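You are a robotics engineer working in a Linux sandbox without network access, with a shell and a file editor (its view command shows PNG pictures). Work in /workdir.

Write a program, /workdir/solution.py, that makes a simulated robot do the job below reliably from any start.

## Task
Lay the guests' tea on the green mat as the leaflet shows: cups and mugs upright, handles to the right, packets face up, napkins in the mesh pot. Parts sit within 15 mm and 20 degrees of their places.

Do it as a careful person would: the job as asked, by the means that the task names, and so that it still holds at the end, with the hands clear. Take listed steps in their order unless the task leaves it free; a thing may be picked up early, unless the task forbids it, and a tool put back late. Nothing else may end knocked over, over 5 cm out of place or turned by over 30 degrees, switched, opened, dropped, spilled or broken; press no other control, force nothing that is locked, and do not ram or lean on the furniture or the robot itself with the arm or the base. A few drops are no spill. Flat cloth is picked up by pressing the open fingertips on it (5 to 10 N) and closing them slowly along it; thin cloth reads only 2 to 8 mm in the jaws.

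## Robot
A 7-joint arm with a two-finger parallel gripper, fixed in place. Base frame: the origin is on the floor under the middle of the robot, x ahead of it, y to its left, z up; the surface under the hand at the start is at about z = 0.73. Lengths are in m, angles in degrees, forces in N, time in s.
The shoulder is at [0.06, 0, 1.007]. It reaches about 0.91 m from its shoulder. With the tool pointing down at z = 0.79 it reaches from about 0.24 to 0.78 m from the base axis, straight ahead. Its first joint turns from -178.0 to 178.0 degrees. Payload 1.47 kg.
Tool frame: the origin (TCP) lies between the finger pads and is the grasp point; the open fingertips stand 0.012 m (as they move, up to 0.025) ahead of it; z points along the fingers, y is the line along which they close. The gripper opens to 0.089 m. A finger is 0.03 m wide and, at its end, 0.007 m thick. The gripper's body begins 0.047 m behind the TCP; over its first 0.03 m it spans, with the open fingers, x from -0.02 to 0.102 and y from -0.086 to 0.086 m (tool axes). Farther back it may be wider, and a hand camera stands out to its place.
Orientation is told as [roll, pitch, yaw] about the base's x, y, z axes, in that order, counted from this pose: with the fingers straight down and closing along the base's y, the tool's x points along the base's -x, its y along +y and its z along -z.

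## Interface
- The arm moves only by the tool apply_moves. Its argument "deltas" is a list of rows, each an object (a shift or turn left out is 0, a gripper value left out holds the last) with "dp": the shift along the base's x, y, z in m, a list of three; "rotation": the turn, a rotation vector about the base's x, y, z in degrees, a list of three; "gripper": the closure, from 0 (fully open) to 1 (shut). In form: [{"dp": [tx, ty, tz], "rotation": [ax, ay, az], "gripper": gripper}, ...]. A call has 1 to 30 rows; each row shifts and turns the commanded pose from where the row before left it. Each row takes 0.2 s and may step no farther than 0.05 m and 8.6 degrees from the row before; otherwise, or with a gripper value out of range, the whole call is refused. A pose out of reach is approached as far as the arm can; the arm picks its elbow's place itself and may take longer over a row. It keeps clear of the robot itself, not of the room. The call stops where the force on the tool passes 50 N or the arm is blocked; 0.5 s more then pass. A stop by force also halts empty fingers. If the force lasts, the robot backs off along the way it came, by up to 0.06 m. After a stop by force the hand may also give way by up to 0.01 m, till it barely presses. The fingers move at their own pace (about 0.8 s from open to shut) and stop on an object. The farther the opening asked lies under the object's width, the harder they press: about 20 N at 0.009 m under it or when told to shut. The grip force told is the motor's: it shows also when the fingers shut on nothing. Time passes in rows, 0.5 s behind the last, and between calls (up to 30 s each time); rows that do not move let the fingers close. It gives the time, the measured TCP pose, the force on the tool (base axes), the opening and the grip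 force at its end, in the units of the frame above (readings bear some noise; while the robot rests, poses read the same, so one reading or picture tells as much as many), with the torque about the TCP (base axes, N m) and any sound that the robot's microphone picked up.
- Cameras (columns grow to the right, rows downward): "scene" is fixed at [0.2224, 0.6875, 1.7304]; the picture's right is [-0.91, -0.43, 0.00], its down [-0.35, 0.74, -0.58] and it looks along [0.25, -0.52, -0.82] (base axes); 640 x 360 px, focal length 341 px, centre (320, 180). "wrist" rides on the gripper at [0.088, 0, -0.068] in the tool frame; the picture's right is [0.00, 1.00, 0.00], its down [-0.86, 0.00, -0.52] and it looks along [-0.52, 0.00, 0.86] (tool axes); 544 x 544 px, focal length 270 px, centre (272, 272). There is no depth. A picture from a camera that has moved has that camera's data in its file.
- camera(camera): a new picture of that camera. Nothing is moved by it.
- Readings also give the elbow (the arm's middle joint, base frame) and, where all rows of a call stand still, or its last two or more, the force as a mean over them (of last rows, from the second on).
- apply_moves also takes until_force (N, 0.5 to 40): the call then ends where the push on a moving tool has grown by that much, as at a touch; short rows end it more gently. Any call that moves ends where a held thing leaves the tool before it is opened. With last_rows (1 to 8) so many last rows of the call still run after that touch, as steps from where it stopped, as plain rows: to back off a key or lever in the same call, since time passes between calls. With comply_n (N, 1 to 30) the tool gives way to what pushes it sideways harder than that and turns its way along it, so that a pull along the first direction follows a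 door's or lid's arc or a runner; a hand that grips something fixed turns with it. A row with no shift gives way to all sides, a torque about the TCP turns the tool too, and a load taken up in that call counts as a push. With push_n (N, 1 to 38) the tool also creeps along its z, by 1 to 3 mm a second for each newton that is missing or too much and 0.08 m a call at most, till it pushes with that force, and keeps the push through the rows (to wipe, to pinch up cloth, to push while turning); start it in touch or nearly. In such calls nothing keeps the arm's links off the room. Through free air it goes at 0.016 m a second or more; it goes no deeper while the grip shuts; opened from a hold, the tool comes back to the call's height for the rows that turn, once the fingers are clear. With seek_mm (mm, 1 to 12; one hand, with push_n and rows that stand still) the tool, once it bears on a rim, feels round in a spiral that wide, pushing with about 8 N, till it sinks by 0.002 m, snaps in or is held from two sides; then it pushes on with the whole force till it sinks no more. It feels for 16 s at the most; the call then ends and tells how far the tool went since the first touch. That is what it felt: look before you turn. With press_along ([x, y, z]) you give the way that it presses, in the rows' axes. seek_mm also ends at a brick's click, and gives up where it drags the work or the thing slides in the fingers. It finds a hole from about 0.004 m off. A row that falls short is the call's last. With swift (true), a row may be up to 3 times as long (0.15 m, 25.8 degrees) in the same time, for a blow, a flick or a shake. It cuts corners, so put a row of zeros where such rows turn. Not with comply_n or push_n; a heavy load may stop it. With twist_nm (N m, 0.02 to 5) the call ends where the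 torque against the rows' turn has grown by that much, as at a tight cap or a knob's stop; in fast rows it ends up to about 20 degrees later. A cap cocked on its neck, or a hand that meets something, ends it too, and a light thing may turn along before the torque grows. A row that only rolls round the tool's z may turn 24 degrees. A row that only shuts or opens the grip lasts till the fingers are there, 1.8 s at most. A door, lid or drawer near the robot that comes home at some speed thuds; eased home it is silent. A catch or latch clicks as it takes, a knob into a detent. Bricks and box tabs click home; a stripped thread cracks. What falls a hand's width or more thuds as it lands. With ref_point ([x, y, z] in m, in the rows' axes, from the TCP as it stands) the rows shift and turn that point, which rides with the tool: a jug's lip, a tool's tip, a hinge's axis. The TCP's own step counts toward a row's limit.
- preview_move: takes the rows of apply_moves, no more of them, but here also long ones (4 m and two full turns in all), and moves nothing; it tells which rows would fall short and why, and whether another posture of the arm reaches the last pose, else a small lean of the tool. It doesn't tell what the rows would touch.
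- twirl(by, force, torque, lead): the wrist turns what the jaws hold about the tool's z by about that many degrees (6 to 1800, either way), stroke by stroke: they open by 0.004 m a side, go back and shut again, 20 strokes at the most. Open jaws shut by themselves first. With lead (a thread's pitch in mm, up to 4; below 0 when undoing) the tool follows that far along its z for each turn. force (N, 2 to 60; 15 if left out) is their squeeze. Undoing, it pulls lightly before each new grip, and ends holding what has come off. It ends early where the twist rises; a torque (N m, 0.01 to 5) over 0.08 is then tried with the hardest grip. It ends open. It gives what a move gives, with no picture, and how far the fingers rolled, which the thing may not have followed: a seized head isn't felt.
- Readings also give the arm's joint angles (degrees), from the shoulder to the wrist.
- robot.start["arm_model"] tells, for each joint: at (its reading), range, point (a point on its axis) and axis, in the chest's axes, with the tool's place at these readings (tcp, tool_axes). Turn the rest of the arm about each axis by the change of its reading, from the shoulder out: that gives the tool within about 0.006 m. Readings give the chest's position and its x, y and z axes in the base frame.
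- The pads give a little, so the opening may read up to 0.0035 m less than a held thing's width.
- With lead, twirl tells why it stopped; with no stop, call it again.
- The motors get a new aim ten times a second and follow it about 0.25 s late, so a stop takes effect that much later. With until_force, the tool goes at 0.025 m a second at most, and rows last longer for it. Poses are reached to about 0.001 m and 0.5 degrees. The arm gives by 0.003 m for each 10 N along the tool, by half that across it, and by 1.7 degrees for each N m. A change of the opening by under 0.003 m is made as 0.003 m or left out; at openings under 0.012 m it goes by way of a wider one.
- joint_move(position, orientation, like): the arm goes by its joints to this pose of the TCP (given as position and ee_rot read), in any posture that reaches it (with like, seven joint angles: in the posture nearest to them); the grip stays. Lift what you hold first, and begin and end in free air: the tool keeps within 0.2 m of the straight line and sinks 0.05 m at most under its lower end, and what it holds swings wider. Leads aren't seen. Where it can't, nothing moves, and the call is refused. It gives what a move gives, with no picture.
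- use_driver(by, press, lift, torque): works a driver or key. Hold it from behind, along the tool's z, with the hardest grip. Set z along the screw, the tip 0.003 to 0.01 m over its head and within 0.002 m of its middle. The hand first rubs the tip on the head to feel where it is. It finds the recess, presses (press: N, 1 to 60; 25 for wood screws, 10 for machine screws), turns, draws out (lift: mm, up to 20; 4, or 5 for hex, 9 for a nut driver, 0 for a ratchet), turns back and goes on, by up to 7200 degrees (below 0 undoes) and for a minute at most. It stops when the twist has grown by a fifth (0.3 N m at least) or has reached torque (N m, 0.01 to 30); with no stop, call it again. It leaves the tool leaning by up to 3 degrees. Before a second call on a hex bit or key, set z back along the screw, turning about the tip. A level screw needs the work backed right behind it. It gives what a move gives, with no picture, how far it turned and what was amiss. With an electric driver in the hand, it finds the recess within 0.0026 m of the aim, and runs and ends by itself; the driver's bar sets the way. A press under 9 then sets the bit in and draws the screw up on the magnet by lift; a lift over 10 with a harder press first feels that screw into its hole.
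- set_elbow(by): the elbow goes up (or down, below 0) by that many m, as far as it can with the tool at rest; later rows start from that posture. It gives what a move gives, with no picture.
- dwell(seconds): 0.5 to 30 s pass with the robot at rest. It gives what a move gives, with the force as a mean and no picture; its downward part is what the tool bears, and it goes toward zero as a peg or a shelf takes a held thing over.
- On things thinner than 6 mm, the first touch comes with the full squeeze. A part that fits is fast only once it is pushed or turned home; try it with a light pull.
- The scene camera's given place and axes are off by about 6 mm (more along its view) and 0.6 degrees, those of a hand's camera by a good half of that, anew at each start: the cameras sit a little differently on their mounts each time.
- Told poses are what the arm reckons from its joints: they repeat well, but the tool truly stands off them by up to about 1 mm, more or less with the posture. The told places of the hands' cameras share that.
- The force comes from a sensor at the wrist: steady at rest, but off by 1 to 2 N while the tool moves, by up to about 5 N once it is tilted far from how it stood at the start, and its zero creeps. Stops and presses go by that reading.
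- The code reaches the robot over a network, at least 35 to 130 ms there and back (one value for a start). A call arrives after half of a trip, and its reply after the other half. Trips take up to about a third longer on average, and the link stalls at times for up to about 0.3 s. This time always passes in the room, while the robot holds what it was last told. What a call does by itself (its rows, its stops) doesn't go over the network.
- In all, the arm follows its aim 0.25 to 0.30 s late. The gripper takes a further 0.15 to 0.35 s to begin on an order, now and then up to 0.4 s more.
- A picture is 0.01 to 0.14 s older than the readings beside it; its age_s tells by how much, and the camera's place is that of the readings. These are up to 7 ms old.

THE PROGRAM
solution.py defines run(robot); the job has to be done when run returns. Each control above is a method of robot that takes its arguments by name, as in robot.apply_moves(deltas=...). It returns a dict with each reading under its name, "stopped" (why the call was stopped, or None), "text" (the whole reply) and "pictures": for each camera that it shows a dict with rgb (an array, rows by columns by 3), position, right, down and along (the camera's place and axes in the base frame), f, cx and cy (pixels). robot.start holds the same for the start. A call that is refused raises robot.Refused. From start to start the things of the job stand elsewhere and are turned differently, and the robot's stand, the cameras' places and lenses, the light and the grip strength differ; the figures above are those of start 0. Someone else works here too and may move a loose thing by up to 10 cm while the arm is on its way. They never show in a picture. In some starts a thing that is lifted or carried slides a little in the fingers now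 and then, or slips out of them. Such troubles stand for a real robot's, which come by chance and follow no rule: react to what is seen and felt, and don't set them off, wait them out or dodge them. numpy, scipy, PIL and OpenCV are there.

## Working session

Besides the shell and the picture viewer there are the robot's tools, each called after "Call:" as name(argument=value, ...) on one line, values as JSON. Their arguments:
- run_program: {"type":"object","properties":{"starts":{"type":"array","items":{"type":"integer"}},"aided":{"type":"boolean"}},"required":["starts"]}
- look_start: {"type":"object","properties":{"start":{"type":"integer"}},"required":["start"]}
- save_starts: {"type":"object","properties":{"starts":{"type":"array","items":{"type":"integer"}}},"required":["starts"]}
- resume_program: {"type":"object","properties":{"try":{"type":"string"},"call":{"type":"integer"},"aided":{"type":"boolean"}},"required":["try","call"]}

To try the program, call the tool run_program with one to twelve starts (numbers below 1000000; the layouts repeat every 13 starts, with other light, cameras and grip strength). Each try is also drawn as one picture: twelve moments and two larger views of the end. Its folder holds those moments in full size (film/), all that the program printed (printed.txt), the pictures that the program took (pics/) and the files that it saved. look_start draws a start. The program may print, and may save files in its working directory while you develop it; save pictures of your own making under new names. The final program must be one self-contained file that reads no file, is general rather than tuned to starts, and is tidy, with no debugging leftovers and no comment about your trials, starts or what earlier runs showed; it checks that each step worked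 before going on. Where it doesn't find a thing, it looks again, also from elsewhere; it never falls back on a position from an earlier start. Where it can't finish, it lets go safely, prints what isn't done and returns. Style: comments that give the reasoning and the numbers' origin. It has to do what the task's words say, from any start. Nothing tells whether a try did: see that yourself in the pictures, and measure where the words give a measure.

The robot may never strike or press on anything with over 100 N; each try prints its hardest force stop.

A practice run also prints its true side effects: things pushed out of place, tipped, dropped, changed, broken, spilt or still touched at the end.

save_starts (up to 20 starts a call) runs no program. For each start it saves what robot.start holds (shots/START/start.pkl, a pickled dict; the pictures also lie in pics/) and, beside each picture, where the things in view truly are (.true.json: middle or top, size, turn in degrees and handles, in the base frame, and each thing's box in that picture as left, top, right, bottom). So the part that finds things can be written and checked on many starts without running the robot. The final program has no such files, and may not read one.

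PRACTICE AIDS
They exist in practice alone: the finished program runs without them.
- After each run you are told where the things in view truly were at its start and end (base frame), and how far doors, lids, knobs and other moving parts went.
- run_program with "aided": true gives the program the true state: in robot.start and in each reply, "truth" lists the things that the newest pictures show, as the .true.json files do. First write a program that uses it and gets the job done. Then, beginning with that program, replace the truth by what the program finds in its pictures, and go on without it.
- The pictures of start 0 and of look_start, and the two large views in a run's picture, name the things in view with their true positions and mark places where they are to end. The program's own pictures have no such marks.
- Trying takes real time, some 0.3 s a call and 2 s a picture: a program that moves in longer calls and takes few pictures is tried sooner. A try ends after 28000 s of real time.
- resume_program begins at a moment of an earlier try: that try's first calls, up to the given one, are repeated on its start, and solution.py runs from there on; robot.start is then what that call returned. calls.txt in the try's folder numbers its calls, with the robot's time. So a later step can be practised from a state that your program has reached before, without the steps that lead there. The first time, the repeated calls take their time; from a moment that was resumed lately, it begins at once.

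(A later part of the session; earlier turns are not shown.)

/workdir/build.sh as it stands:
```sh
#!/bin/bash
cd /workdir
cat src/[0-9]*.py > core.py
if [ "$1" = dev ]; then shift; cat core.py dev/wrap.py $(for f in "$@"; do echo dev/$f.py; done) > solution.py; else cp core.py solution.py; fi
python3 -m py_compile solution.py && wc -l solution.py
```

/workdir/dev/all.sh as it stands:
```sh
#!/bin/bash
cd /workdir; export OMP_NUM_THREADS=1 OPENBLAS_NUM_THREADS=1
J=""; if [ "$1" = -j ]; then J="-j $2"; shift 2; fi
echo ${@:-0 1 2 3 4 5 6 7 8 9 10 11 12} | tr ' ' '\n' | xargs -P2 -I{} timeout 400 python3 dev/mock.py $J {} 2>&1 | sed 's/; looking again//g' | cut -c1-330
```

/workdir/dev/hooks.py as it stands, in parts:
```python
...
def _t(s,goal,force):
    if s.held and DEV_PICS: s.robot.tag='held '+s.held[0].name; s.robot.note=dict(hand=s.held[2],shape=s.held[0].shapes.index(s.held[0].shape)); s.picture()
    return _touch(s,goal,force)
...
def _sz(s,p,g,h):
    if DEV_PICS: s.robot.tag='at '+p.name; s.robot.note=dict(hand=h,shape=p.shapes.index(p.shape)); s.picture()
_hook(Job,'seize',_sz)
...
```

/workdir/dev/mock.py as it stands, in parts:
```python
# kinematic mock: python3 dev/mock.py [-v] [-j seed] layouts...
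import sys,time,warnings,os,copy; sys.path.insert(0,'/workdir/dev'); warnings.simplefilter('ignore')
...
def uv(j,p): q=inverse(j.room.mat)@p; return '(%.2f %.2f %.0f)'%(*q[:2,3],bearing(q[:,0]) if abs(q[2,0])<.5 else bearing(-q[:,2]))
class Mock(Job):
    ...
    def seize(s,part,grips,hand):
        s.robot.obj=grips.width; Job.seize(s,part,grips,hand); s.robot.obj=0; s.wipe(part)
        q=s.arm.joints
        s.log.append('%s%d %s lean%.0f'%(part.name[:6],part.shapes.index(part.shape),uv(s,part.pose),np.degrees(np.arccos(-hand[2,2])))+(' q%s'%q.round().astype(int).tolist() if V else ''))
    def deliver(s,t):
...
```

```bash
cd /workdir && cat src/6_room.py src/7_planning.py
```

```text
# ---------------------------------------------------------------------------- the room

class Room:
    """What is known of the table: the mat, the parts, fixed obstacles and where it is bare."""

    STEP = 0.003

    def __init__(self, mat):
        self.mat, self.parts = mat, setting(mat)
        self.table = mat[2, 3] - MAT_THICKNESS
        # The robot's own foot and column.
        self.fixtures = [Solid(shift(0.06, 0, 0.9), 0.085, 0.2), Solid(shift(0.03, 0, 0.4), 0.15, 0.15, 0.35)]
        self.cells = grid(mat @ shift(0.1, 0.1, -MAT_THICKNESS), 0.5, 0.8, self.STEP)
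        self.on_mat = self.off_mat(self.cells) < 0.008
        self.votes = np.zeros(self.on_mat.shape)
        self._measure()

    def off_mat(self, points):
        """How far points lie outside the mat's edge, below zero inside."""
        return (np.abs(apply(inverse(self.mat), points)[..., :2]) - MAT_HALF).max(axis=-1)

    def surface(self, points):
        return self.table + MAT_THICKNESS * (self.off_mat(points) < 0)

    def solids(self, but=None):
        known = [part for part in self.parts if part.pose is not None and part is not but]
        return self.fixtures + [solid for part in known for solid in part.solids()]

    def after(self, part):
        """The parts whose turn comes later, as far as they have been found."""
        return [other for other in self.parts[self.parts.index(part) + 1:] if not other.lost]

    def in_the_way(self, part):
        """A later part that lies on the part's place or too near it for the fingers, or None."""
        final, target = part.shapes[0], part.target()
        for other in self.after(part):
            gaps = [solid.distance(apply(target, final.balls[:, :3])).min() for solid in other.solids()]
            gaps += [solid.moved(target).distance(apply(other.pose, other.shape.balls[:, :3])).min() for solid in final.solids]
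            if min(gaps) < 0.018 and not other.within(*PASSABLE) and not part.within(*PASSABLE):
                return other
        return None

    def clashes(self, part, shape, pose):
        """The other parts that are known to be where this one would be."""
        def covers(shape, pose, other):
            # A spoon that lies raised is seen up to 15 mm off, differently from each side.
            inside = min(solid.moved(pose).distance(other[:3, 3] + 0.005 * Z) for solid in shape.solids) < 0.003
            return inside or apart(pose, other) < 0.018

        others = [other for other in self.parts if not other.lost and other is not part
                  and {shape, other.shape} not in NESTED]
        return [other for other in others if covers(shape, pose, other.pose) or covers(other.shape, other.pose, pose)]

    def hidden(self, eye, points, solids):
        return np.any([solid.hides(eye, points) for solid in solids], axis=0)

    def note(self, shot):
        """Marks the table bare or not, wherever the picture shows it from steeply above."""
        colours, eye = shot.sample(self.cells), shot.pose[:3, 3]
        seen = np.isfinite(colours[..., 0]) & (unit(eye - self.cells)[..., 2] > 0.72)
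        covered = np.zeros_like(seen)
        covered[seen] = self.hidden(eye, self.cells[seen], self.solids())
        covered = ndimage.binary_dilation(covered, iterations=3)
        seen[seen] = ~self.hidden(eye, self.cells[seen], self.fixtures)
        wood = likeness(ndimage.median_filter(np.nan_to_num(colours), (3, 3, 1)), WOOD) > 0.5
        # Glare can hide wood in one picture, so a vote against it counts less.
        votes = np.where(self.on_mat | wood, 1.0, -0.6) * (seen & ~covered)
        # Under a part, the table is guessed to be as it is next to it.
        votes += 0.5 * ndimage.gaussian_filter(votes, 6) * (seen & covered)
        self.votes = np.clip(self.votes + votes, -1.5, 1.5)
        self._measure()

    def _measure(self):
        # Specks of under 15 mm are glare or shade. Brown patches of under 100 cm2 may lie beyond the table.
        bare = ndimage.binary_closing(self.on_mat | (self.votes > 0), np.ones((5, 5)))
        regions, _ = ndimage.label(ndimage.binary_opening(bare, np.ones((7, 7))))
        top = (regions > 0) & (np.bincount(regions.ravel())[regions] * self.STEP ** 2 > 0.01)
        hull = cv2.convexHull(np.argwhere(top)[:, ::-1].astype(np.int32))
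        self.top = cv2.fillConvexPoly(np.zeros(top.shape, np.uint8), hull, 1) > 0
        self.inland = self.STEP * ndimage.distance_transform_edt(self.top)
        bare &= self.top
        self.free = self.STEP * ndimage.distance_transform_edt(bare)
        clutter = self.top & ~bare
        self.uncluttered = self.STEP * (ndimage.distance_transform_edt(~clutter) - ndimage.distance_transform_edt(clutter))

    def lookup(self, field, points):
        index = (points - self.cells[0, 0]) @ self.mat[:3, :2] / self.STEP
        return ndimage.map_coordinates(field, np.moveaxis(index, -1, 0), order=1, mode="nearest")

    def add_wall(self):
        """The wall stands on the table's far edge: the nearest line behind the mat with no table beyond."""
        points = self.cells[self.top]
        lines = [self.mat @ turn(Z, yaw) for yaw in range(-30, 31)]
        depths = [apply(inverse(line), points)[:, 0].max() for line in lines]
        best = np.argmin(depths / np.cos(np.radians(range(-30, 31))))
        self.fixtures.append(Solid(lines[best] @ shift(depths[best] + 0.1), 0.1, 1.5, 1.5))

    def gap(self, balls, but=None):
        """The least distance from each row of balls to the solids, up to 50 mm."""
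        centres, radii = balls[..., :3], balls[..., 3]
        middles = centres.mean(axis=1)
        spans = (norm(centres - middles[:, None]) + radii).max(axis=1)
        gaps = np.full(len(balls), 0.05)
        for solid in self.solids(but):
            near = solid.distance(middles) - spans < gaps
            if near.any():
                gaps[near] = np.minimum(gaps[near], (solid.distance(centres[near]) - radii[near]).min(axis=1))
        return gaps

    def headroom(self, balls):
        """The same for the table top, and for what else lies on it, taken as 18 mm high like the tray."""
        centres, radii = balls[..., :3], balls[..., 3]
        over = centres[..., 2] - self.surface(centres) - radii
        beside = self.lookup(self.uncluttered, centres) - radii
        return over.min(axis=1), np.maximum(over - 0.018, beside).min(axis=1)

# ---------------------------------------------------------------------------- planning

HOVER = 0.08                        # from here the hand camera sees a thing between the fingertips
LANDING = 0.025                     # from this height on, a thing is lowered by feel
BENDS = (0, 0), (0.05, 0), (-0.05, 0), (0.11, 0), (-0.11, 0), (-0.18, 0), (-0.06, 0.07), (-0.15, 0.12)
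SIGHT = 16                          # at this tilt the clear middle of its picture looks straight down


def viewing(point, yaw, slope, distance):
    """The hand pose that shows a point from a distance, along a line that leans by slope."""
    eye = point - distance * hand_at((0, 0, 0), yaw, slope)[:3, 2]
    return hand_at(eye, yaw, slope + SIGHT) @ shift(*-CAMERA_PLACE)


class Planner:
    """Chooses views, grips and routes that the arm can reach without touching anything."""

    def __init__(self, arm, room):
        self.arm, self.room, self.kinematics = arm, room, arm.kinematics

    def strain(self, hands, width, but=None, grips=None):
        """A cost for each hand pose, infinite where it is out of reach or something is in the way.

        With grips, the way in is checked too.
        """
        joints, hit = self.kinematics.solve(hands)
        if grips:
            hovering, near = self.kinematics.refine(grips.backed(hands, HOVER), joints, 8)
            hit &= near & (hovering[:, 3] > 27) & (hovering[:, 5] > 16)
        costs = np.full(len(hands), np.inf)
        if not hit.any():
            return costs
        hands, joints = hands[hit], joints[hit]
        fingers = carried(hands, np.vstack([finger_balls(width), knuckle_balls(width)]))
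        bulk = np.hstack([carried(hands, BODY_BALLS), self.kinematics.wrist_balls(joints)])
        floor, clutter = self.room.headroom(bulk)
        tight, wide = np.full(len(hands), np.inf), floor
        for distance in (0, 0.025, 0.05, HOVER) if grips else (0,):
            back = np.zeros((len(hands), 1, 4))
            if grips:
                back[:, 0, :3] = (grips.backed(hands, distance) - hands)[:, :3, 3]
            tight = np.minimum(tight, self.room.gap(fingers + back, but))
            wide = np.minimum(wide, self.room.gap(bulk + back, but))
        # The map of clutter is rough, so it only counts against a pose and does not rule it out.
        cost = (1.5 * ramp(tight, 0.008, 0) + 1.5 * ramp(wide, 0.03, 0.004) + 2 * ramp(clutter, 0.006, -0.006)
                + 2 * ramp(self.room.headroom(fingers)[1], 0.001, -0.008)
                + 0.5 * ramp(np.abs(joints[:, 6]), 90, 170) + 0.5 * ramp(np.abs(joints[:, 4]), 45, 115)
                + ramp(joints[:, 3], 45, 27) + ramp(joints[:, 3], 160, 175) + ramp(joints[:, 5], 28, 20))
        costs[hit] = np.where((tight > 0) & (wide > 0.004), cost, np.inf)
        return costs

    def views(self, point, distance, but=None, avoid=()):
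        """Hand poses that show the point from about that far, best first; avoid lists used camera places."""
        options = np.array(list(itertools.product(range(-180, 180, 20), (0, -12, 12, 25, 40), (0, 0.06, 0.13))))
        hands = np.array([viewing(point, yaw_of(self.arm.aim) + spin, slope, distance + extra)
                          for spin, slope, extra in options])
        costs = np.abs(options) @ (1 / 200, 1 / 25, 1 / 0.08) + self.strain(hands, OPEN)
        eyes = apply(hands, [CAMERA_PLACE])[:, 0]
        for used in avoid:
            costs += 3 * ramp(norm(eyes - used), 0.12, 0.04)
        # The sight line is checked from the point's side, for a ring round it.
        for spot in point + circle(0.04, 0, 6):
            costs += 0.6 * self.room.hidden(spot, eyes, self.room.solids(but))
        return [hands[index] for index in cheapest(costs, 8)]

    def picks(self, part, grips):
        """The cost of each grip on the part as it lies; those like one that failed cost more."""
        costs = grips.costs + self.strain(part.pose @ grips.hands, grips.opening, part, grips)
        for turns in grips.turns:
            swept = apply(part.pose @ turns, part.shape.balls[:, :3])
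            room = np.minimum(self.room.lookup(self.room.uncluttered, swept).min(axis=1),
                              self.room.gap(carried(part.pose @ turns, part.shape.balls), part))
            costs += 3 * ramp(room, 0.003, -0.006)
        for failed in part.tried:
            costs += [1.5 * ramp(unlikeness(hand, failed), 0.03, 0) for hand in grips.hands]
        return costs

    def transfer(self, part, grips, targets, extra=0.0):
        """The best grip (a tool pose in the part's frame) and target (that frame at the end), or None."""
        picks = self.picks(part, grips)
        best = cheapest(picks, max(8, 600 // len(targets)))
        if not best:
            return None
        places = (targets[:, None] @ grips.hands[best]).reshape(-1, 4, 4)
        costs = self.strain(places, grips.release, part, grips).reshape(len(targets), -1)
        spin = np.abs(wrap(yaw_of(places).reshape(costs.shape) - yaw_of(part.pose @ grips.hands[best])))
        costs += picks[best] + np.reshape(extra, (-1, 1)) + spin / 400
        for _ in range(8):
            index = costs.argmin()
            if np.isinf(costs.flat[index]):
                break
            hand, target = grips.hands[best[index % len(best)]], targets[index // len(best)]
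            pick = part.pose @ hand
            start = pick, self.kinematics.solve(pick[None])[0][0]
            if self.route(shift(z=LANDING) @ target @ hand, (part, grips, hand), start) is not None:
                return hand, target
            costs[:, index % len(best)] += 0.5
            costs[index // len(best)] += 0.5
            costs.flat[index] = np.inf
        return None

    def pull(self, part):
        """A hand pose (in its frame) that presses on the part and the way to draw it nearer, or None."""
        room, presses = self.room, part.shape.presses
        hands = part.pose @ presses.hands
        costs = self.picks(part, presses)
        spot = part.pose[:3, 3]
        # It may not be drawn over anything, nor over the mat's edge.
        space = self.space(room.solids(part))
        inward = bearing(self.kinematics.shoulder - spot)
        plans = []
        for off, length in itertools.product(range(-75, 76, 15), (0.04, 0.07, 0.1, 0.14)):
            way = length * turn(Z, inward + off)[:3, 0]
            steps = np.linspace(0, 1, 6)[1:, None] * way
            margins = room.lookup(space, apply(part.pose, part.shape.balls[:, :3]) + steps[:, None]).min(axis=1)
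            sides = room.off_mat(spot + steps) < 0
            if margins[-1] > 0.01 and margins.min() > 0.002 and sides.all() == sides.any():
                gain = norm((spot - self.kinematics.shoulder)[:2]) - norm((spot + way - self.kinematics.shoulder)[:2])
                plans.append((ramp(margins[-1], 0.05, 0.01) - gain / 0.04, steps))
        best = cheapest(costs, 40)
        options = []
        for cost, steps in plans if best else []:
            along = np.array([shift(*step) @ hands[index] for index in best for step in steps])
            totals = cost + costs[best] + self.strain(along, 0, part, presses).reshape(len(best), -1).max(axis=1)
            options += [(totals[index], presses.hands[best[index]], steps[-1]) for index in cheapest(totals, 1)]
        return min(options, key=lambda option: option[0])[1:] if options else None

    def space(self, solids):
        """For each cell of the table, how far it is to the solids, to clutter or to the edge."""
        return np.min([self.room.free] + [solid.distance(self.room.cells + 0.012 * Z) for solid in solids], axis=0)

    def free_poses(self, part, outline, yaws, for_long, shun=()):
        """Level poses for a part with room round its outline and far from shun, and their costs.

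        For a long stay it keeps off the places that are filled before its turn comes.
        """
        room = self.room
        solids = room.solids(part)
        if for_long:
            solids += [solid.moved(other.place) for other in room.parts[:room.parts.index(part) + 1]
                       for solid in other.shapes[0].solids]
        space = self.space(solids)
        points = room.cells[::8, ::8][space[::8, ::8] > 0.025]
        points[:, 2] = room.surface(points)
        yaws = bearing(room.mat[:, 0]) + np.array(yaws)
        poses = upright_poses(np.repeat(points, len(yaws), axis=0), np.tile(yaws, len(points)))
        outlines = apply(poses, outline)
        margins, off_mat = room.lookup(space, outlines).min(axis=1), room.off_mat(outlines)
        level = (off_mat.min(axis=1) > 0) | (off_mat.max(axis=1) < 0.005)
        # The arm is at its most nimble 0.36 to 0.58 m from its axis.
        out = norm((poses[:, :3, 3] - self.kinematics.shoulder)[:, :2])
        costs = (norm(poses[:, :3, 3] - part.pose[:3, 3]) / 0.6 + 2 * ramp(margins, 0.045, 0.01)
                 + 0.5 * ramp(out, 0.36, 0.24) + 6 * ramp(out, 0.58, 0.9)
                 + sum(4 * ramp(norm((poses - pose)[:, :2, 3]), 0.35, 0.05) for pose in shun))
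        best = cheapest(np.where(level & (margins > 0.01) & (out < 0.7), costs, np.inf), 600)
        return poses[best], costs[best]

    def prospects(self, part, poses):
        """For each of the poses, the cost of taking the part from there with a grip that suits its place."""
        if not part.last_move() or not len(poses):
            return 0.0
        grips, targets = part.last_move()
        places = (targets[:2, None] @ grips.hands).reshape(-1, 4, 4)
        fits = grips.costs + self.strain(places, grips.release, part, grips).reshape(-1, len(grips.hands)).min(axis=0)
        costs = [fits[index] - fits.min() + self.strain(poses @ grips.hands[index], grips.opening, part, grips)
                 for index in cheapest(fits, 5)]
        return np.min(costs + [np.full(len(poses), 4.0)], axis=0)

    def stations(self, part):
        """Free poses where a cup can be tipped, with their costs."""
        poses, costs = self.free_poses(part, circle(0.048, 0, 12), range(0, 360, 30), False)
        # If it got away, it could roll 6 cm before its handle stopped it.
        costs += 2 * ramp(self.room.lookup(self.room.inland, poses[:, :3, 3]), 0.12, 0.07)
        grips, quarter, _ = part.shapes[1].tipping
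        leaning = grips.hands[0], quarter @ grips.hands[0]
        for hand in (*leaning, *blend(*leaning)[3::4]):
            costs = costs + self.strain(poses @ hand, grips.opening, part, grips) / 2
            best = cheapest(costs, len(costs))
            poses, costs = poses[best], costs[best]
        return poses[:30], costs[:30]

    def route(self, goal, held=None, start=None):
        """Poses that lead up, across and down to the goal, as low as the way allows, or None.

        held is (part, grips, hand pose in its frame); start is (pose, joints), or else the arm's own.
        """
        room, kinematics = self.room, self.kinematics
        # A plan made ahead keeps a reserve, so that it still passes when the time comes.
        reserve = 1 if start else 0
        start, joints = start or (self.arm.aim, self.arm.joints)
        tight = 0.003 + 0.006 * reserve
        part, width = (held[0], held[1].width) if held else (None, self.arm.width)
        hand = np.vstack([finger_balls(width), knuckle_balls(width), BODY_BALLS])
        bulk = np.vstack([hand, carried(inverse(held[2])[None], part.shape.balls)[0]]) if held else hand
        final = kinematics.solve(goal[None])[0][0]

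        def clearance(poses):
            balls = carried(poses, bulk)
            return min(np.min(room.headroom(balls)), room.gap(balls, part).min())

        # The cost is the height, with more for a detour, under 24 mm to spare, or a load that
        # is tilted or near the table's edge.
        best, least = None, np.inf
        for rise in (0, 0.015, 0.03, 0.045, 0.06, 0.08, 0.1, 0.125, 0.15, 0.2, 0.26, 0.33):
            height = min(start[2, 3], goal[2, 3]) + rise
            first, last = (shift(z=max(0, height - pose[2, 3])) @ pose for pose in (start, goal))
            if rise >= least or clearance(np.array([first, last])) < tight:
                continue
            ends, hit = kinematics.refine(np.array([first, last]), np.array([joints, final]), 10)
            for level, bend in itertools.product((True, False) if held else (False,), BENDS):
                cost = rise + 0.3 * abs(bend[0]) + 1.1 * bend[1] + 0.15 * (bool(held) and not level)
                if cost >= least or not hit.all():
                    continue
                legs = blend(start, first), self.arc(first, last, ends, bend, level), blend(last, goal)
                spare = clearance(legs[1])
                cost += 0.2 * ramp(spare, 0.024, 0.005)
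                if held:
                    cost += 0.25 * ramp(room.lookup(room.inland, (legs[1] @ inverse(held[2]))[:, :3, 3]).min(), 0.07, 0)
                if spare > tight and cost < least and self.passable(legs, (joints, *ends, final), hand, part, reserve):
                    best, least = np.vstack(legs), cost
        return best

    def passable(self, legs, stops, hand, part, reserve):
        """Whether the arm can follow the legs, between the joints of their ends, and keeps clear."""
        path = np.vstack(legs)
        guess = np.vstack([np.linspace(*stops[k:k + 2], len(leg) + 1)[1:] for k, leg in enumerate(legs)])
        track, hit = self.kinematics.refine(path, guess, 8)
        bent = track[:, [3, 5]] > np.minimum(np.add((25, 13), 2 * reserve), stops[0][[3, 5]] - 2)
        if not hit.all() or not bent.all() or np.abs(np.diff(track, axis=0)).max() > 30 - 6 * reserve:
            return False
        # The wrist needs more room than the hand, since the arm picks its elbow's place itself.
        for balls, margin in ((carried(path, hand), 0.002), (self.kinematics.wrist_balls(track), 0.02)):
            gaps = self.room.gap(balls, part)
            if gaps.min() < min(margin, gaps[0], gaps[-1]) - (0.4 - 0.2 * reserve) * margin:
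                return False
        return True

    def arc(self, first, last, ends, bend, level):
        """The way that turns the joints evenly, with a bend (outward, up). With level, a held thing stays so."""
        change = ends[1] - ends[0]
        # The hand turns the way round that keeps the last joint within its range.
        spin = change[0] - change[6]
        spin += wrap(yaw_of(last) - yaw_of(first) - spin)
        length = norm((last - first)[:3, 3]) + 3 * norm(bend)
        poses = blend(first, last, spin, int(max(np.abs(change).sum() / 8, length / 0.02)) + 1)
        parts = np.arange(1, len(poses) + 1)[:, None] / len(poses)
        swung = self.kinematics.forward(ends[0] + parts * change)[0]
        outward = unit((swung[:, :3, 3] - self.kinematics.shoulder)[:, :2])
        bulge = np.sin(np.pi / 2 * np.minimum(1, 3 * np.minimum(parts, 1 - parts)))
        poses[:-1, :2, 3] = (swung[:, :2, 3] + bend[0] * bulge * outward)[:-1]
        poses[:, 2, 3] += bend[1] * bulge[:, 0]
        if not level:
            poses[:-1, :3, :3] = swung[:-1, :3, :3]
        return poses
```

```bash
cd /workdir && cat src/8_job.py
```

```text
# ---------------------------------------------------------------------------- the job

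TABLE = 0.73                        # as the interface tells it; the calibration refines it
# Places in the mat's frame whose pictures cover the table within reach, and a second such round.
ROUNDS = ([(0, -0.36), (0.3, -0.36), (0.28, 0), (0.3, 0.4), (0, 0.4)],
          [(0, 0.65), (0.25, 0.6), (0.15, 0.25), (-0.05, 0), (0.15, -0.25), (0.1, -0.5)])


class Job:
    def __init__(self, robot):
        self.robot, self.arm = robot, Arm(robot)
        self.mounting, self.tint = np.eye(4), 0.0
        self.room = self.planner = self.home = None
        self.held = None            # (part, grips, hand pose in its frame) while the jaws hold it

    # ---- the first look round

    def picture(self):
        return self.robot.camera(camera="wrist")["pictures"]["wrist"], self.arm.pose, self.arm.width

    def shoot(self):
        return Shot(*self.picture(), self.mounting, self.tint)

    def set_up(self):
        """Finds the mat and calibrates the hand camera on it. Returns a picture of it."""
        arm, height = self.arm, TABLE + MAT_THICKNESS
        # Nothing on the table is higher than the leaflet's 0.27 m.
        arm.go(shift(z=max(0, height + 0.35 - arm.pose[2, 3])) @ arm.pose)
        # If it is not where the scene camera suggests, the hand camera looks all round.
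        _, suggested = find_mat(Shot(self.robot.start["pictures"]["scene"]), height)
        for guess in [suggested] + [turn(Z, yaw) @ shift(0.48, 0, height) for yaw in (0, 45, 90, -45, -90)]:
            if not arm.kinematics.solve(viewing(guess[:3, 3], bearing(guess[:, 0]), 0, 0.4)[None])[1][0]:
                continue
            arm.change_posture(viewing(guess[:3, 3], bearing(guess[:, 0]), 0, 0.4))
            pictures = [self.picture()]
            score, mat = find_mat(Shot(*pictures[0]), height)
            if score < 0.55:
                continue
            # Views from opposite sides tell an error of the camera's mounting from one of the mat's place.
            for yaw, slope in ((80, -25), (0, 0), (-80, 25)):
                arm.go(viewing((mat @ shift(-0.02))[:3, 3], bearing(mat[:, 0]) + yaw, slope, 0.27))
                pictures.append(self.picture())
            arm.go(shift(z=height + 0.32 - arm.aim[2, 3]) @ arm.aim)
            mat, mounting, quality = calibrate([Shot(*picture) for picture in pictures], mat)
            if quality > 0.5:
                colours = [Shot(*picture, mounting).sample(grid(mat, 0.14, 0.19, 0.005)) for picture in pictures]
                self.mounting, self.tint = mounting, np.nanmedian(colours, axis=(0, 1, 2)) - MAT_COLOUR
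                self.room, self.home = Room(mat), viewing(mat[:3, 3], bearing(mat[:, 0]), 0, 0.4)
                self.planner = Planner(arm, self.room)
                return Shot(*pictures[0], self.mounting, self.tint)
        raise Mishap("the mat was not found")

    def sweep(self, places):
        """Pictures of the places (in the mat's frame) from above everything on the table."""
        shots = []
        for place in places:
            point = (self.room.mat @ shift(*place))[:3, 3]
            yaw, slopes = bearing(point - self.arm.kinematics.shoulder), np.arange(0, 41, 10)
            hands = np.array([viewing(point, yaw, slope, 0.4 / np.cos(np.radians(slope))) for slope in slopes])
            if self.reach(hands[cheapest(slopes / 30 + self.planner.strain(hands, OPEN), 5)]):
                shots.append(self.shoot())
        return shots

    def survey(self):
        """Finds the leaflet, the wall, the bare table and the parts."""
        shots = [self.set_up()]
        for places in ROUNDS:
            shots += self.sweep(places)
            if self.map_room(shots):
                return
        raise Mishap("the leaflet was not found, so no way is known to be free")

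    def map_room(self, shots):
        room = self.room
        finds = search(LEAFLET, shots, room.cells.reshape(-1, 3), bearing(room.mat[:, 0]) + np.arange(-45, 46, 1.5))
        if not finds or finds[0][0] < LEAFLET.trust:
            return False
        room.fixtures += [solid.moved(finds[0][1]) for solid in LEAFLET.solids]
        for shot in shots:
            room.note(shot)
        room.add_wall()
        self.assign(room.parts, shots)
        # Of two alike, the one nearer to the mat is taken first.
        for first, second in zip(room.parts, room.parts[1:]):
            if first.name == second.name and not second.lost and apart(second.pose, room.mat) < apart(first.pose, room.mat):
                first.shape, first.pose, second.shape, second.pose = second.shape, second.pose, first.shape, first.pose
        # Now that the parts are known, they can be told from what else lies on the table.
        room.votes[:] = 0
        for shot in shots:
            room.note(shot)
        return True

    def assign(self, parts, shots):
        """Gives the lost parts the best finds, anywhere on the table, that are not some other part."""
        room = self.room
        points = room.cells[ndimage.binary_dilation(room.top, iterations=3)]
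        points = points[norm(points - self.arm.kinematics.shoulder) < 1.0]
        kinds = {part.name: part for part in parts}
        finds = [find for part in kinds.values() for shot in shots for find in self.finds(part, shot, points)]
        for _, shape, pose in sorted(finds, key=lambda find: -find[0]):
            part = next((part for part in parts if part.lost and part.name == shape.name), None)
            if part and not room.clashes(part, shape, pose):
                part.shape, part.pose, part.lost = shape, pose, False

    # ---- looking at one part

    def finds(self, part, shot, points):
        """Trusted finds (score, shape, pose) of the part among the points."""
        room, eye = self.room, shot.pose[:3, 3]
        points = points[unit(eye - points)[:, 2] > 0.6]
        points = points[~room.hidden(eye, points, room.fixtures)]
        points[:, 2] = room.surface(points)
        in_base = np.zeros(len(points), bool)
        if part.base is not None and not part.base.lost:
            in_base = norm((points - part.base.pose[:3, 3])[:, :2]) < 0.027
            points[in_base, 2] = part.target()[2, 3]
        finds = []
        for shape in part.shapes:
            # The napkins stand nowhere but in the pot.
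            for score, pose in search(shape, [shot], points[in_base] if shape is NAPKINS[0] else points):
                # Where another part is known to be, the clearly better match counts.
                rivals = [polish(other.shape, [shot], other.pose)[0] for other in room.clashes(part, shape, pose)]
                if score > shape.trust and score > max(rivals, default=0) + 0.05:
                    finds.append((score, shape, pose))
        return finds

    def view(self, point, distance, part=None, avoid=()):
        if self.arm.width < OPEN - 0.005:
            self.arm.grip(OPEN)
        if not self.reach(self.planner.views(point, distance, part, avoid)):
            raise Mishap("no view of it can be reached")
        return self.shoot()

    def hunt(self, part):
        """Searches the whole table for a lost part, beginning where it was last seen."""
        points = apply(self.room.mat, [(*place, 0) for places in ROUNDS for place in places])
        if part.pose is not None:
            points = points[np.argsort(norm(points - part.pose[:3, 3]))]
        for point in points:
            if self.reach(self.planner.views(point, 0.33)):
                self.assign([part], [self.shoot()])
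                if not part.lost:
                    return
        raise Mishap("it is nowhere to be seen")

    def look(self, part):
        """Finds the part anew from right above it, or else from other sides and farther off."""
        if part.lost:
            self.hunt(part)
        used = []
        for distance in (0.25, 0.25, 0.3, 0.36, 0.42):
            aimed = part.pose
            shot = self.view(aimed[:3, 3] + part.shape.height / 2 * Z, distance, part, used)
            finds = self.finds(part, shot, grid(aimed, 0.55 * distance, 0.55 * distance, 0.003).reshape(-1, 3))
            if not finds:
                used.append(shot.pose[:3, 3])
                continue
            _, part.shape, part.pose = max(finds, key=lambda find: find[0] - 0.3 * apart(find[2], aimed))
            self.room.note(shot)
            if apart(part.pose, aimed) > 0.015:
                part.tried = []
            if apart(part.pose, aimed) < 0.04:
                return
        part.lost = True
        raise Mishap("it is not to be seen")

    def still_there(self, part, shot, leeway):
        """Whether those of its marks that are in plain sight show the part where it is thought to be."""
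        eye, solids = shot.pose[:3, 3], self.room.solids(part) + part.solids()[:1]
        marks = []
        for mark in part.shape.round_marks + part.shape.marks:
            points = apply(part.pose, mark.probes)
            hidden = self.room.hidden(eye, points + 0.008 * unit(eye - points), solids)
            plain = (np.isfinite(shot.sample(points)[..., 0]) & ~hidden).all(axis=0)
            if plain.mean() > 0.3:
                marks.append(Mark(mark.probes[:, plain], mark.test))
        # The tray and the spoon rest raise a part by up to 10 mm.
        for rise in (0, 0.005, 0.01) if marks else ():
            score, seen = polish(part.shape, [shot], shift(z=rise) @ part.pose, marks)
            if score > 0.55 and unlikeness(shift(z=-rise) @ seen, part.pose) < leeway:
                return True
        return False

    # ---- moving the hand

    def drive(self, path):
        stopped = self.arm.follow(path)
        if stopped:
            raise Mishap(f"the arm stopped ({stopped})")

    def reach(self, goals):
        """Goes to the first of the goals to which there is a free way. False if there is none."""
        for goal in goals:
            path = self.planner.route(goal, self.held)
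            if path is not None:
                self.drive(path)
                return True
        return False

    def travel(self, goal):
        if not self.reach([goal]):
            raise Mishap("there is no free way")

    def touch(self, goal, force):
        """Goes on in rows of 2 mm, so that a contact stays gentle. True if it met one."""
        start = self.arm.aim
        way = goal[:3, 3] - start[:3, 3]
        parts = np.linspace(0, 1, int(norm(way) / 0.002) + 2)[1:]
        return bool(self.arm.follow([shift(*part * way) @ start for part in parts], force))

    def approach(self, part, grips, hand):
        """Brings the hand over the part, and makes sure that nobody has moved it meanwhile."""
        part.tried.append(hand)
        self.arm.grip(grips.opening)
        self.travel(grips.backed(part.pose @ hand, HOVER))
        # A view from here may be poor. Once looks from above have twice found it unmoved, they count.
        if len(part.tried) <= 2 and not self.still_there(part, self.shoot(), 0.016):
            raise Mishap("it is no longer where it was")

    def fetch(self, part, grips, hand):
        """Comes in to the part and grips it."""
        arm, goal = self.arm, part.pose @ hand
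        self.approach(part, grips, hand)
        if grips.feel:
            blocked = arm.go(grips.backed(goal, 0.018), 4)
            if not blocked and self.touch(grips.backed(goal, -0.005), 2):
                # The fingertips come forward as they close.
                arm.go(grips.backed(arm.aim, 0.0007 + finger_reach(grips.width) - finger_reach(grips.opening)))
        else:
            blocked = arm.go(grips.backed(goal, 0.012), 4) or self.touch(goal, 4)
            blocked = blocked and norm((arm.pose - goal)[:3, 3]) > 0.004
        if blocked:
            arm.go(grips.backed(goal, HOVER))
            raise Mishap("the fingers met something")
        self.seize(part, grips, hand)

    def seize(self, part, grips, hand):
        # 15 mm under its width gives the full squeeze.
        self.arm.grip(max(0, grips.width - 0.015))
        if not grips.holds(self.arm.width):
            self.arm.grip(grips.opening)
            self.arm.go(grips.backed(self.arm.aim, HOVER))
            raise Mishap("the jaws did not close on it")
        self.held = part, grips, hand

    def deliver(self, target):
        """Carries the held part till its frame is at the target, sets it down and opens a little."""
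        _, grips, hand = self.held
        goal = target @ hand
        if grips.slanted:
            # A pinched saucer hangs down by about 10 degrees, and so lands 4 mm nearer to the hand.
            goal = shift(*0.004 * unit(goal[:2, 2])) @ goal
        self.travel(shift(z=LANDING) @ goal)
        if not grips.holds(self.arm.width):
            raise Mishap("it slipped out")
        if not self.arm.go(shift(z=0.012) @ goal, 3):
            self.touch(shift(z=-0.002 if grips.slanted else -0.012) @ goal, 3)
        self.arm.grip(grips.release)
        self.held = None

    def recover(self):
        """After a mishap: puts back what the jaws still hold, and draws the hand up."""
        arm = self.arm
        if self.held:
            part, grips, hand = self.held
            if grips.holds(arm.width):
                try:
                    self.deliver(part.pose)
                except Mishap:
                    self.touch(shift(z=self.room.table - arm.aim[2, 3]) @ arm.aim, 3)
            if self.held:
                below = arm.pose @ inverse(hand)
                part.pose = shift(*below[:2, 3], self.room.table) @ turn(Z, bearing(below[:, 0]))
            arm.grip(grips.release)
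            self.held = None
            arm.go(grips.backed(arm.aim, 0.06), 6)
        if abs(arm.joints[2]) > 45 or abs(arm.joints[4]) > 130 or arm.joints[5] < 10:
            # The arm has slipped into a twisted posture. High over the mat there is room to undo that.
            arm.go(shift(z=max(0, (self.home - arm.aim)[2, 3])) @ arm.aim)
            arm.go(shift(*(self.home - arm.aim)[:3, 3]) @ arm.aim)
            arm.change_posture(self.home)

    # ---- moving a part

    def move(self, part, grips, targets, extra=0.0):
        """Takes the part to the best of the targets. False if there is no way to."""
        plan = self.planner.transfer(part, grips, np.array(targets), extra) if len(targets) else None
        if plan is None:
            return False
        hand, target = plan
        self.fetch(part, grips, hand)
        self.deliver(target)
        part.pose, part.tried = target, []
        if part.shape.tipping and grips is part.shape.tipping[0]:
            _, quarter, part.shape = part.shape.tipping
            part.pose = target @ inverse(quarter)
            if part.shape.tipping:
                self.tip_again(part)
        self.drive(blend(self.arm.aim, grips.backed(self.arm.aim, 0.06)))
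        return True

    def tip_again(self, part):
        """Gives a cup its second quarter turn. In between, the open jaws stay round it so that it cannot roll off."""
        grips, quarter, upright = part.shape.tipping
        part.tried.append(grips.hands[0])
        self.drive(blend(self.arm.aim, part.pose @ grips.hands[0]))
        self.seize(part, grips, grips.hands[0])
        station = part.pose @ turn(Z, 180)
        self.deliver(station @ quarter)
        part.shape, part.pose, part.tried = upright, station, []

    def park(self, part, shun=()):
        """Puts the part down where it is out of the way, and easy to take to its place."""
        shape = part.shape
        part.parked.append(part.pose)
        anyhow = circle(norm(shape.balls[:, :2]).max(), 0, 16)
        for grips, outline in ((shape.grips, shape.balls[:, :3]), (shape.far_grips, anyhow)):
            if grips:
                poses, costs = self.planner.free_poses(part, outline, range(0, 360, 45), True, shun)
                costs += self.planner.prospects(part, poses)
                # It should not end as it has lain before.
                for before in part.parked:
                    costs += [3 * ramp(unlikeness(pose, before), 0.12, 0.04) for pose in poses]
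                best = cheapest(costs, 100)
                if self.move(part, grips, poses[best], costs[best]):
                    return True
        return False

    def draw_near(self, part):
        """Presses a fingertip on a flat part that no grip reaches, and draws it toward the robot."""
        plan = part.shape.presses and self.planner.pull(part)
        if not plan:
            return False
        arm, (hand, way) = self.arm, plan
        goal = part.pose @ hand
        self.approach(part, part.shape.presses, hand)
        if not arm.go(shift(z=0.015) @ goal, 4) and self.touch(shift(z=-0.008) @ goal, 2.5):
            # The arm gives by 0.3 mm for each newton, so half a millimetre more keeps the press light.
            arm.go(shift(*way) @ shift(z=-0.0005) @ arm.aim, 12)
            part.pose, part.tried = shift(*(arm.pose - goal)[:2, 3]) @ part.pose, []
        self.drive(blend(arm.aim, shift(z=0.05) @ arm.aim))
        return True

    def make_room(self, part):
        """Parks the nearest of the later parts that may keep the hand from the part or from its place."""
        later = [other for other in self.room.after(part) if not other.within(*PASSABLE)]
        costs = [min(apart(other.pose, part.pose), apart(other.pose, part.place)) - other.shape.height
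                 + 0.1 * len(other.parked) for other in later]
        return any(costs[index] < 0.2 and self.put_aside(later[index], (part.pose, part.place))
                   for index in cheapest(costs, 3))

    def put_aside(self, part, shun=()):
        self.look(part)
        parked = self.park(part, shun)
        if parked:
            self.look(part)
        return parked

    def advance(self, part):
        """Makes the next move that the part needs. False if none is possible."""
        shape = part.shape
        if part.last_move():
            # Either end of the napkins may come up.
            for _ in range(1 if shape is part.shapes[0] else 2):
                if self.move(part, *part.last_move()):
                    return True
                part.pose = part.pose @ turn(Z, shape.period)
            return self.park(part)
        grips, quarter, tipped = shape.tipping
        stations, costs = self.planner.stations(part)
        turned = turn(Z, 0 if tipped.tipping else 180)
        return self.move(part, grips, stations @ turned @ quarter, costs) or self.move(part, shape.grips, stations, costs)

    def lay(self, part):
        """Looks at the part and moves it, until it is seen in its place. Returns what hindered that, or None."""
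        troubles = []
        # The longest honest way takes six moves; the rest is for mishaps.
        for attempt in range(14):
            try:
                obstacle = self.room.in_the_way(part)
                if obstacle and self.put_aside(obstacle):
                    continue
                self.look(part)
                if part.within(*(GOOD if attempt < 8 else PASSABLE)):
                    return None
                if not (self.advance(part) or self.draw_near(part) or self.make_room(part)):
                    if part.within(*PASSABLE):
                        return None
                    raise Mishap("no grip on it can be reached")
            except Mishap as mishap:
                troubles.append(str(mishap))
                self.recover()
                if troubles[-4:] == 4 * troubles[-1:]:
                    break
        return troubles[-1] if troubles else "it would not stay in its place"

    def work(self):
        """Lays the parts in order, then checks them all and lays again any that are off. Returns the failures."""
        self.survey()
        failures, due = {}, self.room.parts
        for _ in range(3):
            for part in due:
                on_nothing = part.base is not None and not part.base.within(*PASSABLE)
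                failures[part] = f"the {part.base.name} for it is not in place" if on_nothing else self.lay(part)
            # This view also leaves the hand open and clear of everything.
            shot = self.view(self.room.mat[:3, 3], 0.34)
            due = [part for part in self.room.parts if failures[part] or not self.still_there(part, shot, 0.008)]
            if not due:
                break
        return [f"the {part.name}: {reason}" for part, reason in failures.items() if reason]


def run(robot):
    try:
        failures = Job(robot).work()
    except Mishap as mishap:
        failures = [f"the setting was given up, since {mishap}"]
    for failure in failures:
        print("Not done:", failure)
```

```bash
cd /workdir && python3 - <<'E'
import re
s=open('dev/mock.py').read()
s=s.replace("part.shapes.index(part.shape),uv(s,part.pose),np.degrees","(part.shapes+[part.shape]).index(part.shape),uv(s,part.pose),np.degrees")
open('dev/mock.py','w').write(s)
s=open('dev/hooks.py').read()
s=s.replace("shape=s.held[0].shapes.index(s.held[0].shape)","shape=(s.held[0].shapes+[s.held[0].shape]).index(s.held[0].shape)").replace("shape=p.shapes.index(p.shape))","shape=(p.shapes+[p.shape]).index(p.shape))")
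open('dev/hooks.py','w').write(s)
open('dev/all.sh','w').write('''#!/bin/bash
cd /workdir; export OMP_NUM_THREADS=1 OPENBLAS_NUM_THREADS=1
J=""; if [ "$1" = -j ]; then J="-j $2"; shift 2; fi
echo ${@:-0 1 2 3 4 5 6 7 8 9 10 11 12} | tr ' ' '\\n' | xargs -P2 -I{} sh -c "timeout 400 python3 dev/mock.py $J {} 2>&1 | tail -3" | sed 's/; looking again//g' | cut -c1-330
''')
E
./build.sh && time dev/all.sh
```

```text
1735 solution.py
L0 seed None grips 26 pics 59 rows 3314 calls 565 min6 18 max3 34 t 40 {} []
L1 seed None grips 26 pics 59 rows 3338 calls 557 min6 17 max3 40 t 43 {} []
L2 seed None grips 25 pics 57 rows 3319 calls 550 min6 18 max3 43 t 35 {} []
L3 seed None grips 25 pics 57 rows 3251 calls 535 min6 12 max3 47 t 34 {} []
L5 seed None grips 26 pics 59 rows 3367 calls 570 min6 18 max3 41 t 36 {} []
L4 seed None grips 26 pics 60 rows 3251 calls 551 min6 11 max3 53 t 38 {} []
L7 seed None grips 25 pics 56 rows 3319 calls 559 min6 17 max3 43 t 33 {} []
L6 seed None grips 27 pics 62 rows 3343 calls 537 min6 9 max3 66 t 43 {'draw': 1} []
L8 seed None grips 24 pics 54 rows 3004 calls 503 min6 12 max3 59 t 32 {} []
L9 seed None grips 25 pics 57 rows 3220 calls 541 min6 18 max3 50 t 37 {} []
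L10 seed None grips 25 pics 57 rows 3325 calls 554 min6 16 max3 49 t 37 {} []
L11 seed None grips 23 pics 52 rows 3098 calls 517 min6 14 max3 35 t 30 {} []
L12 seed None grips 24 pics 55 rows 3178 calls 526 min6 14 max3 39 t 32 {} []
real	4m12.748s
user	7m53.550s
sys	0m3.511s
```

```bash
cd /workdir && ./build.sh dev hooks
```

```text
1812 solution.py
```

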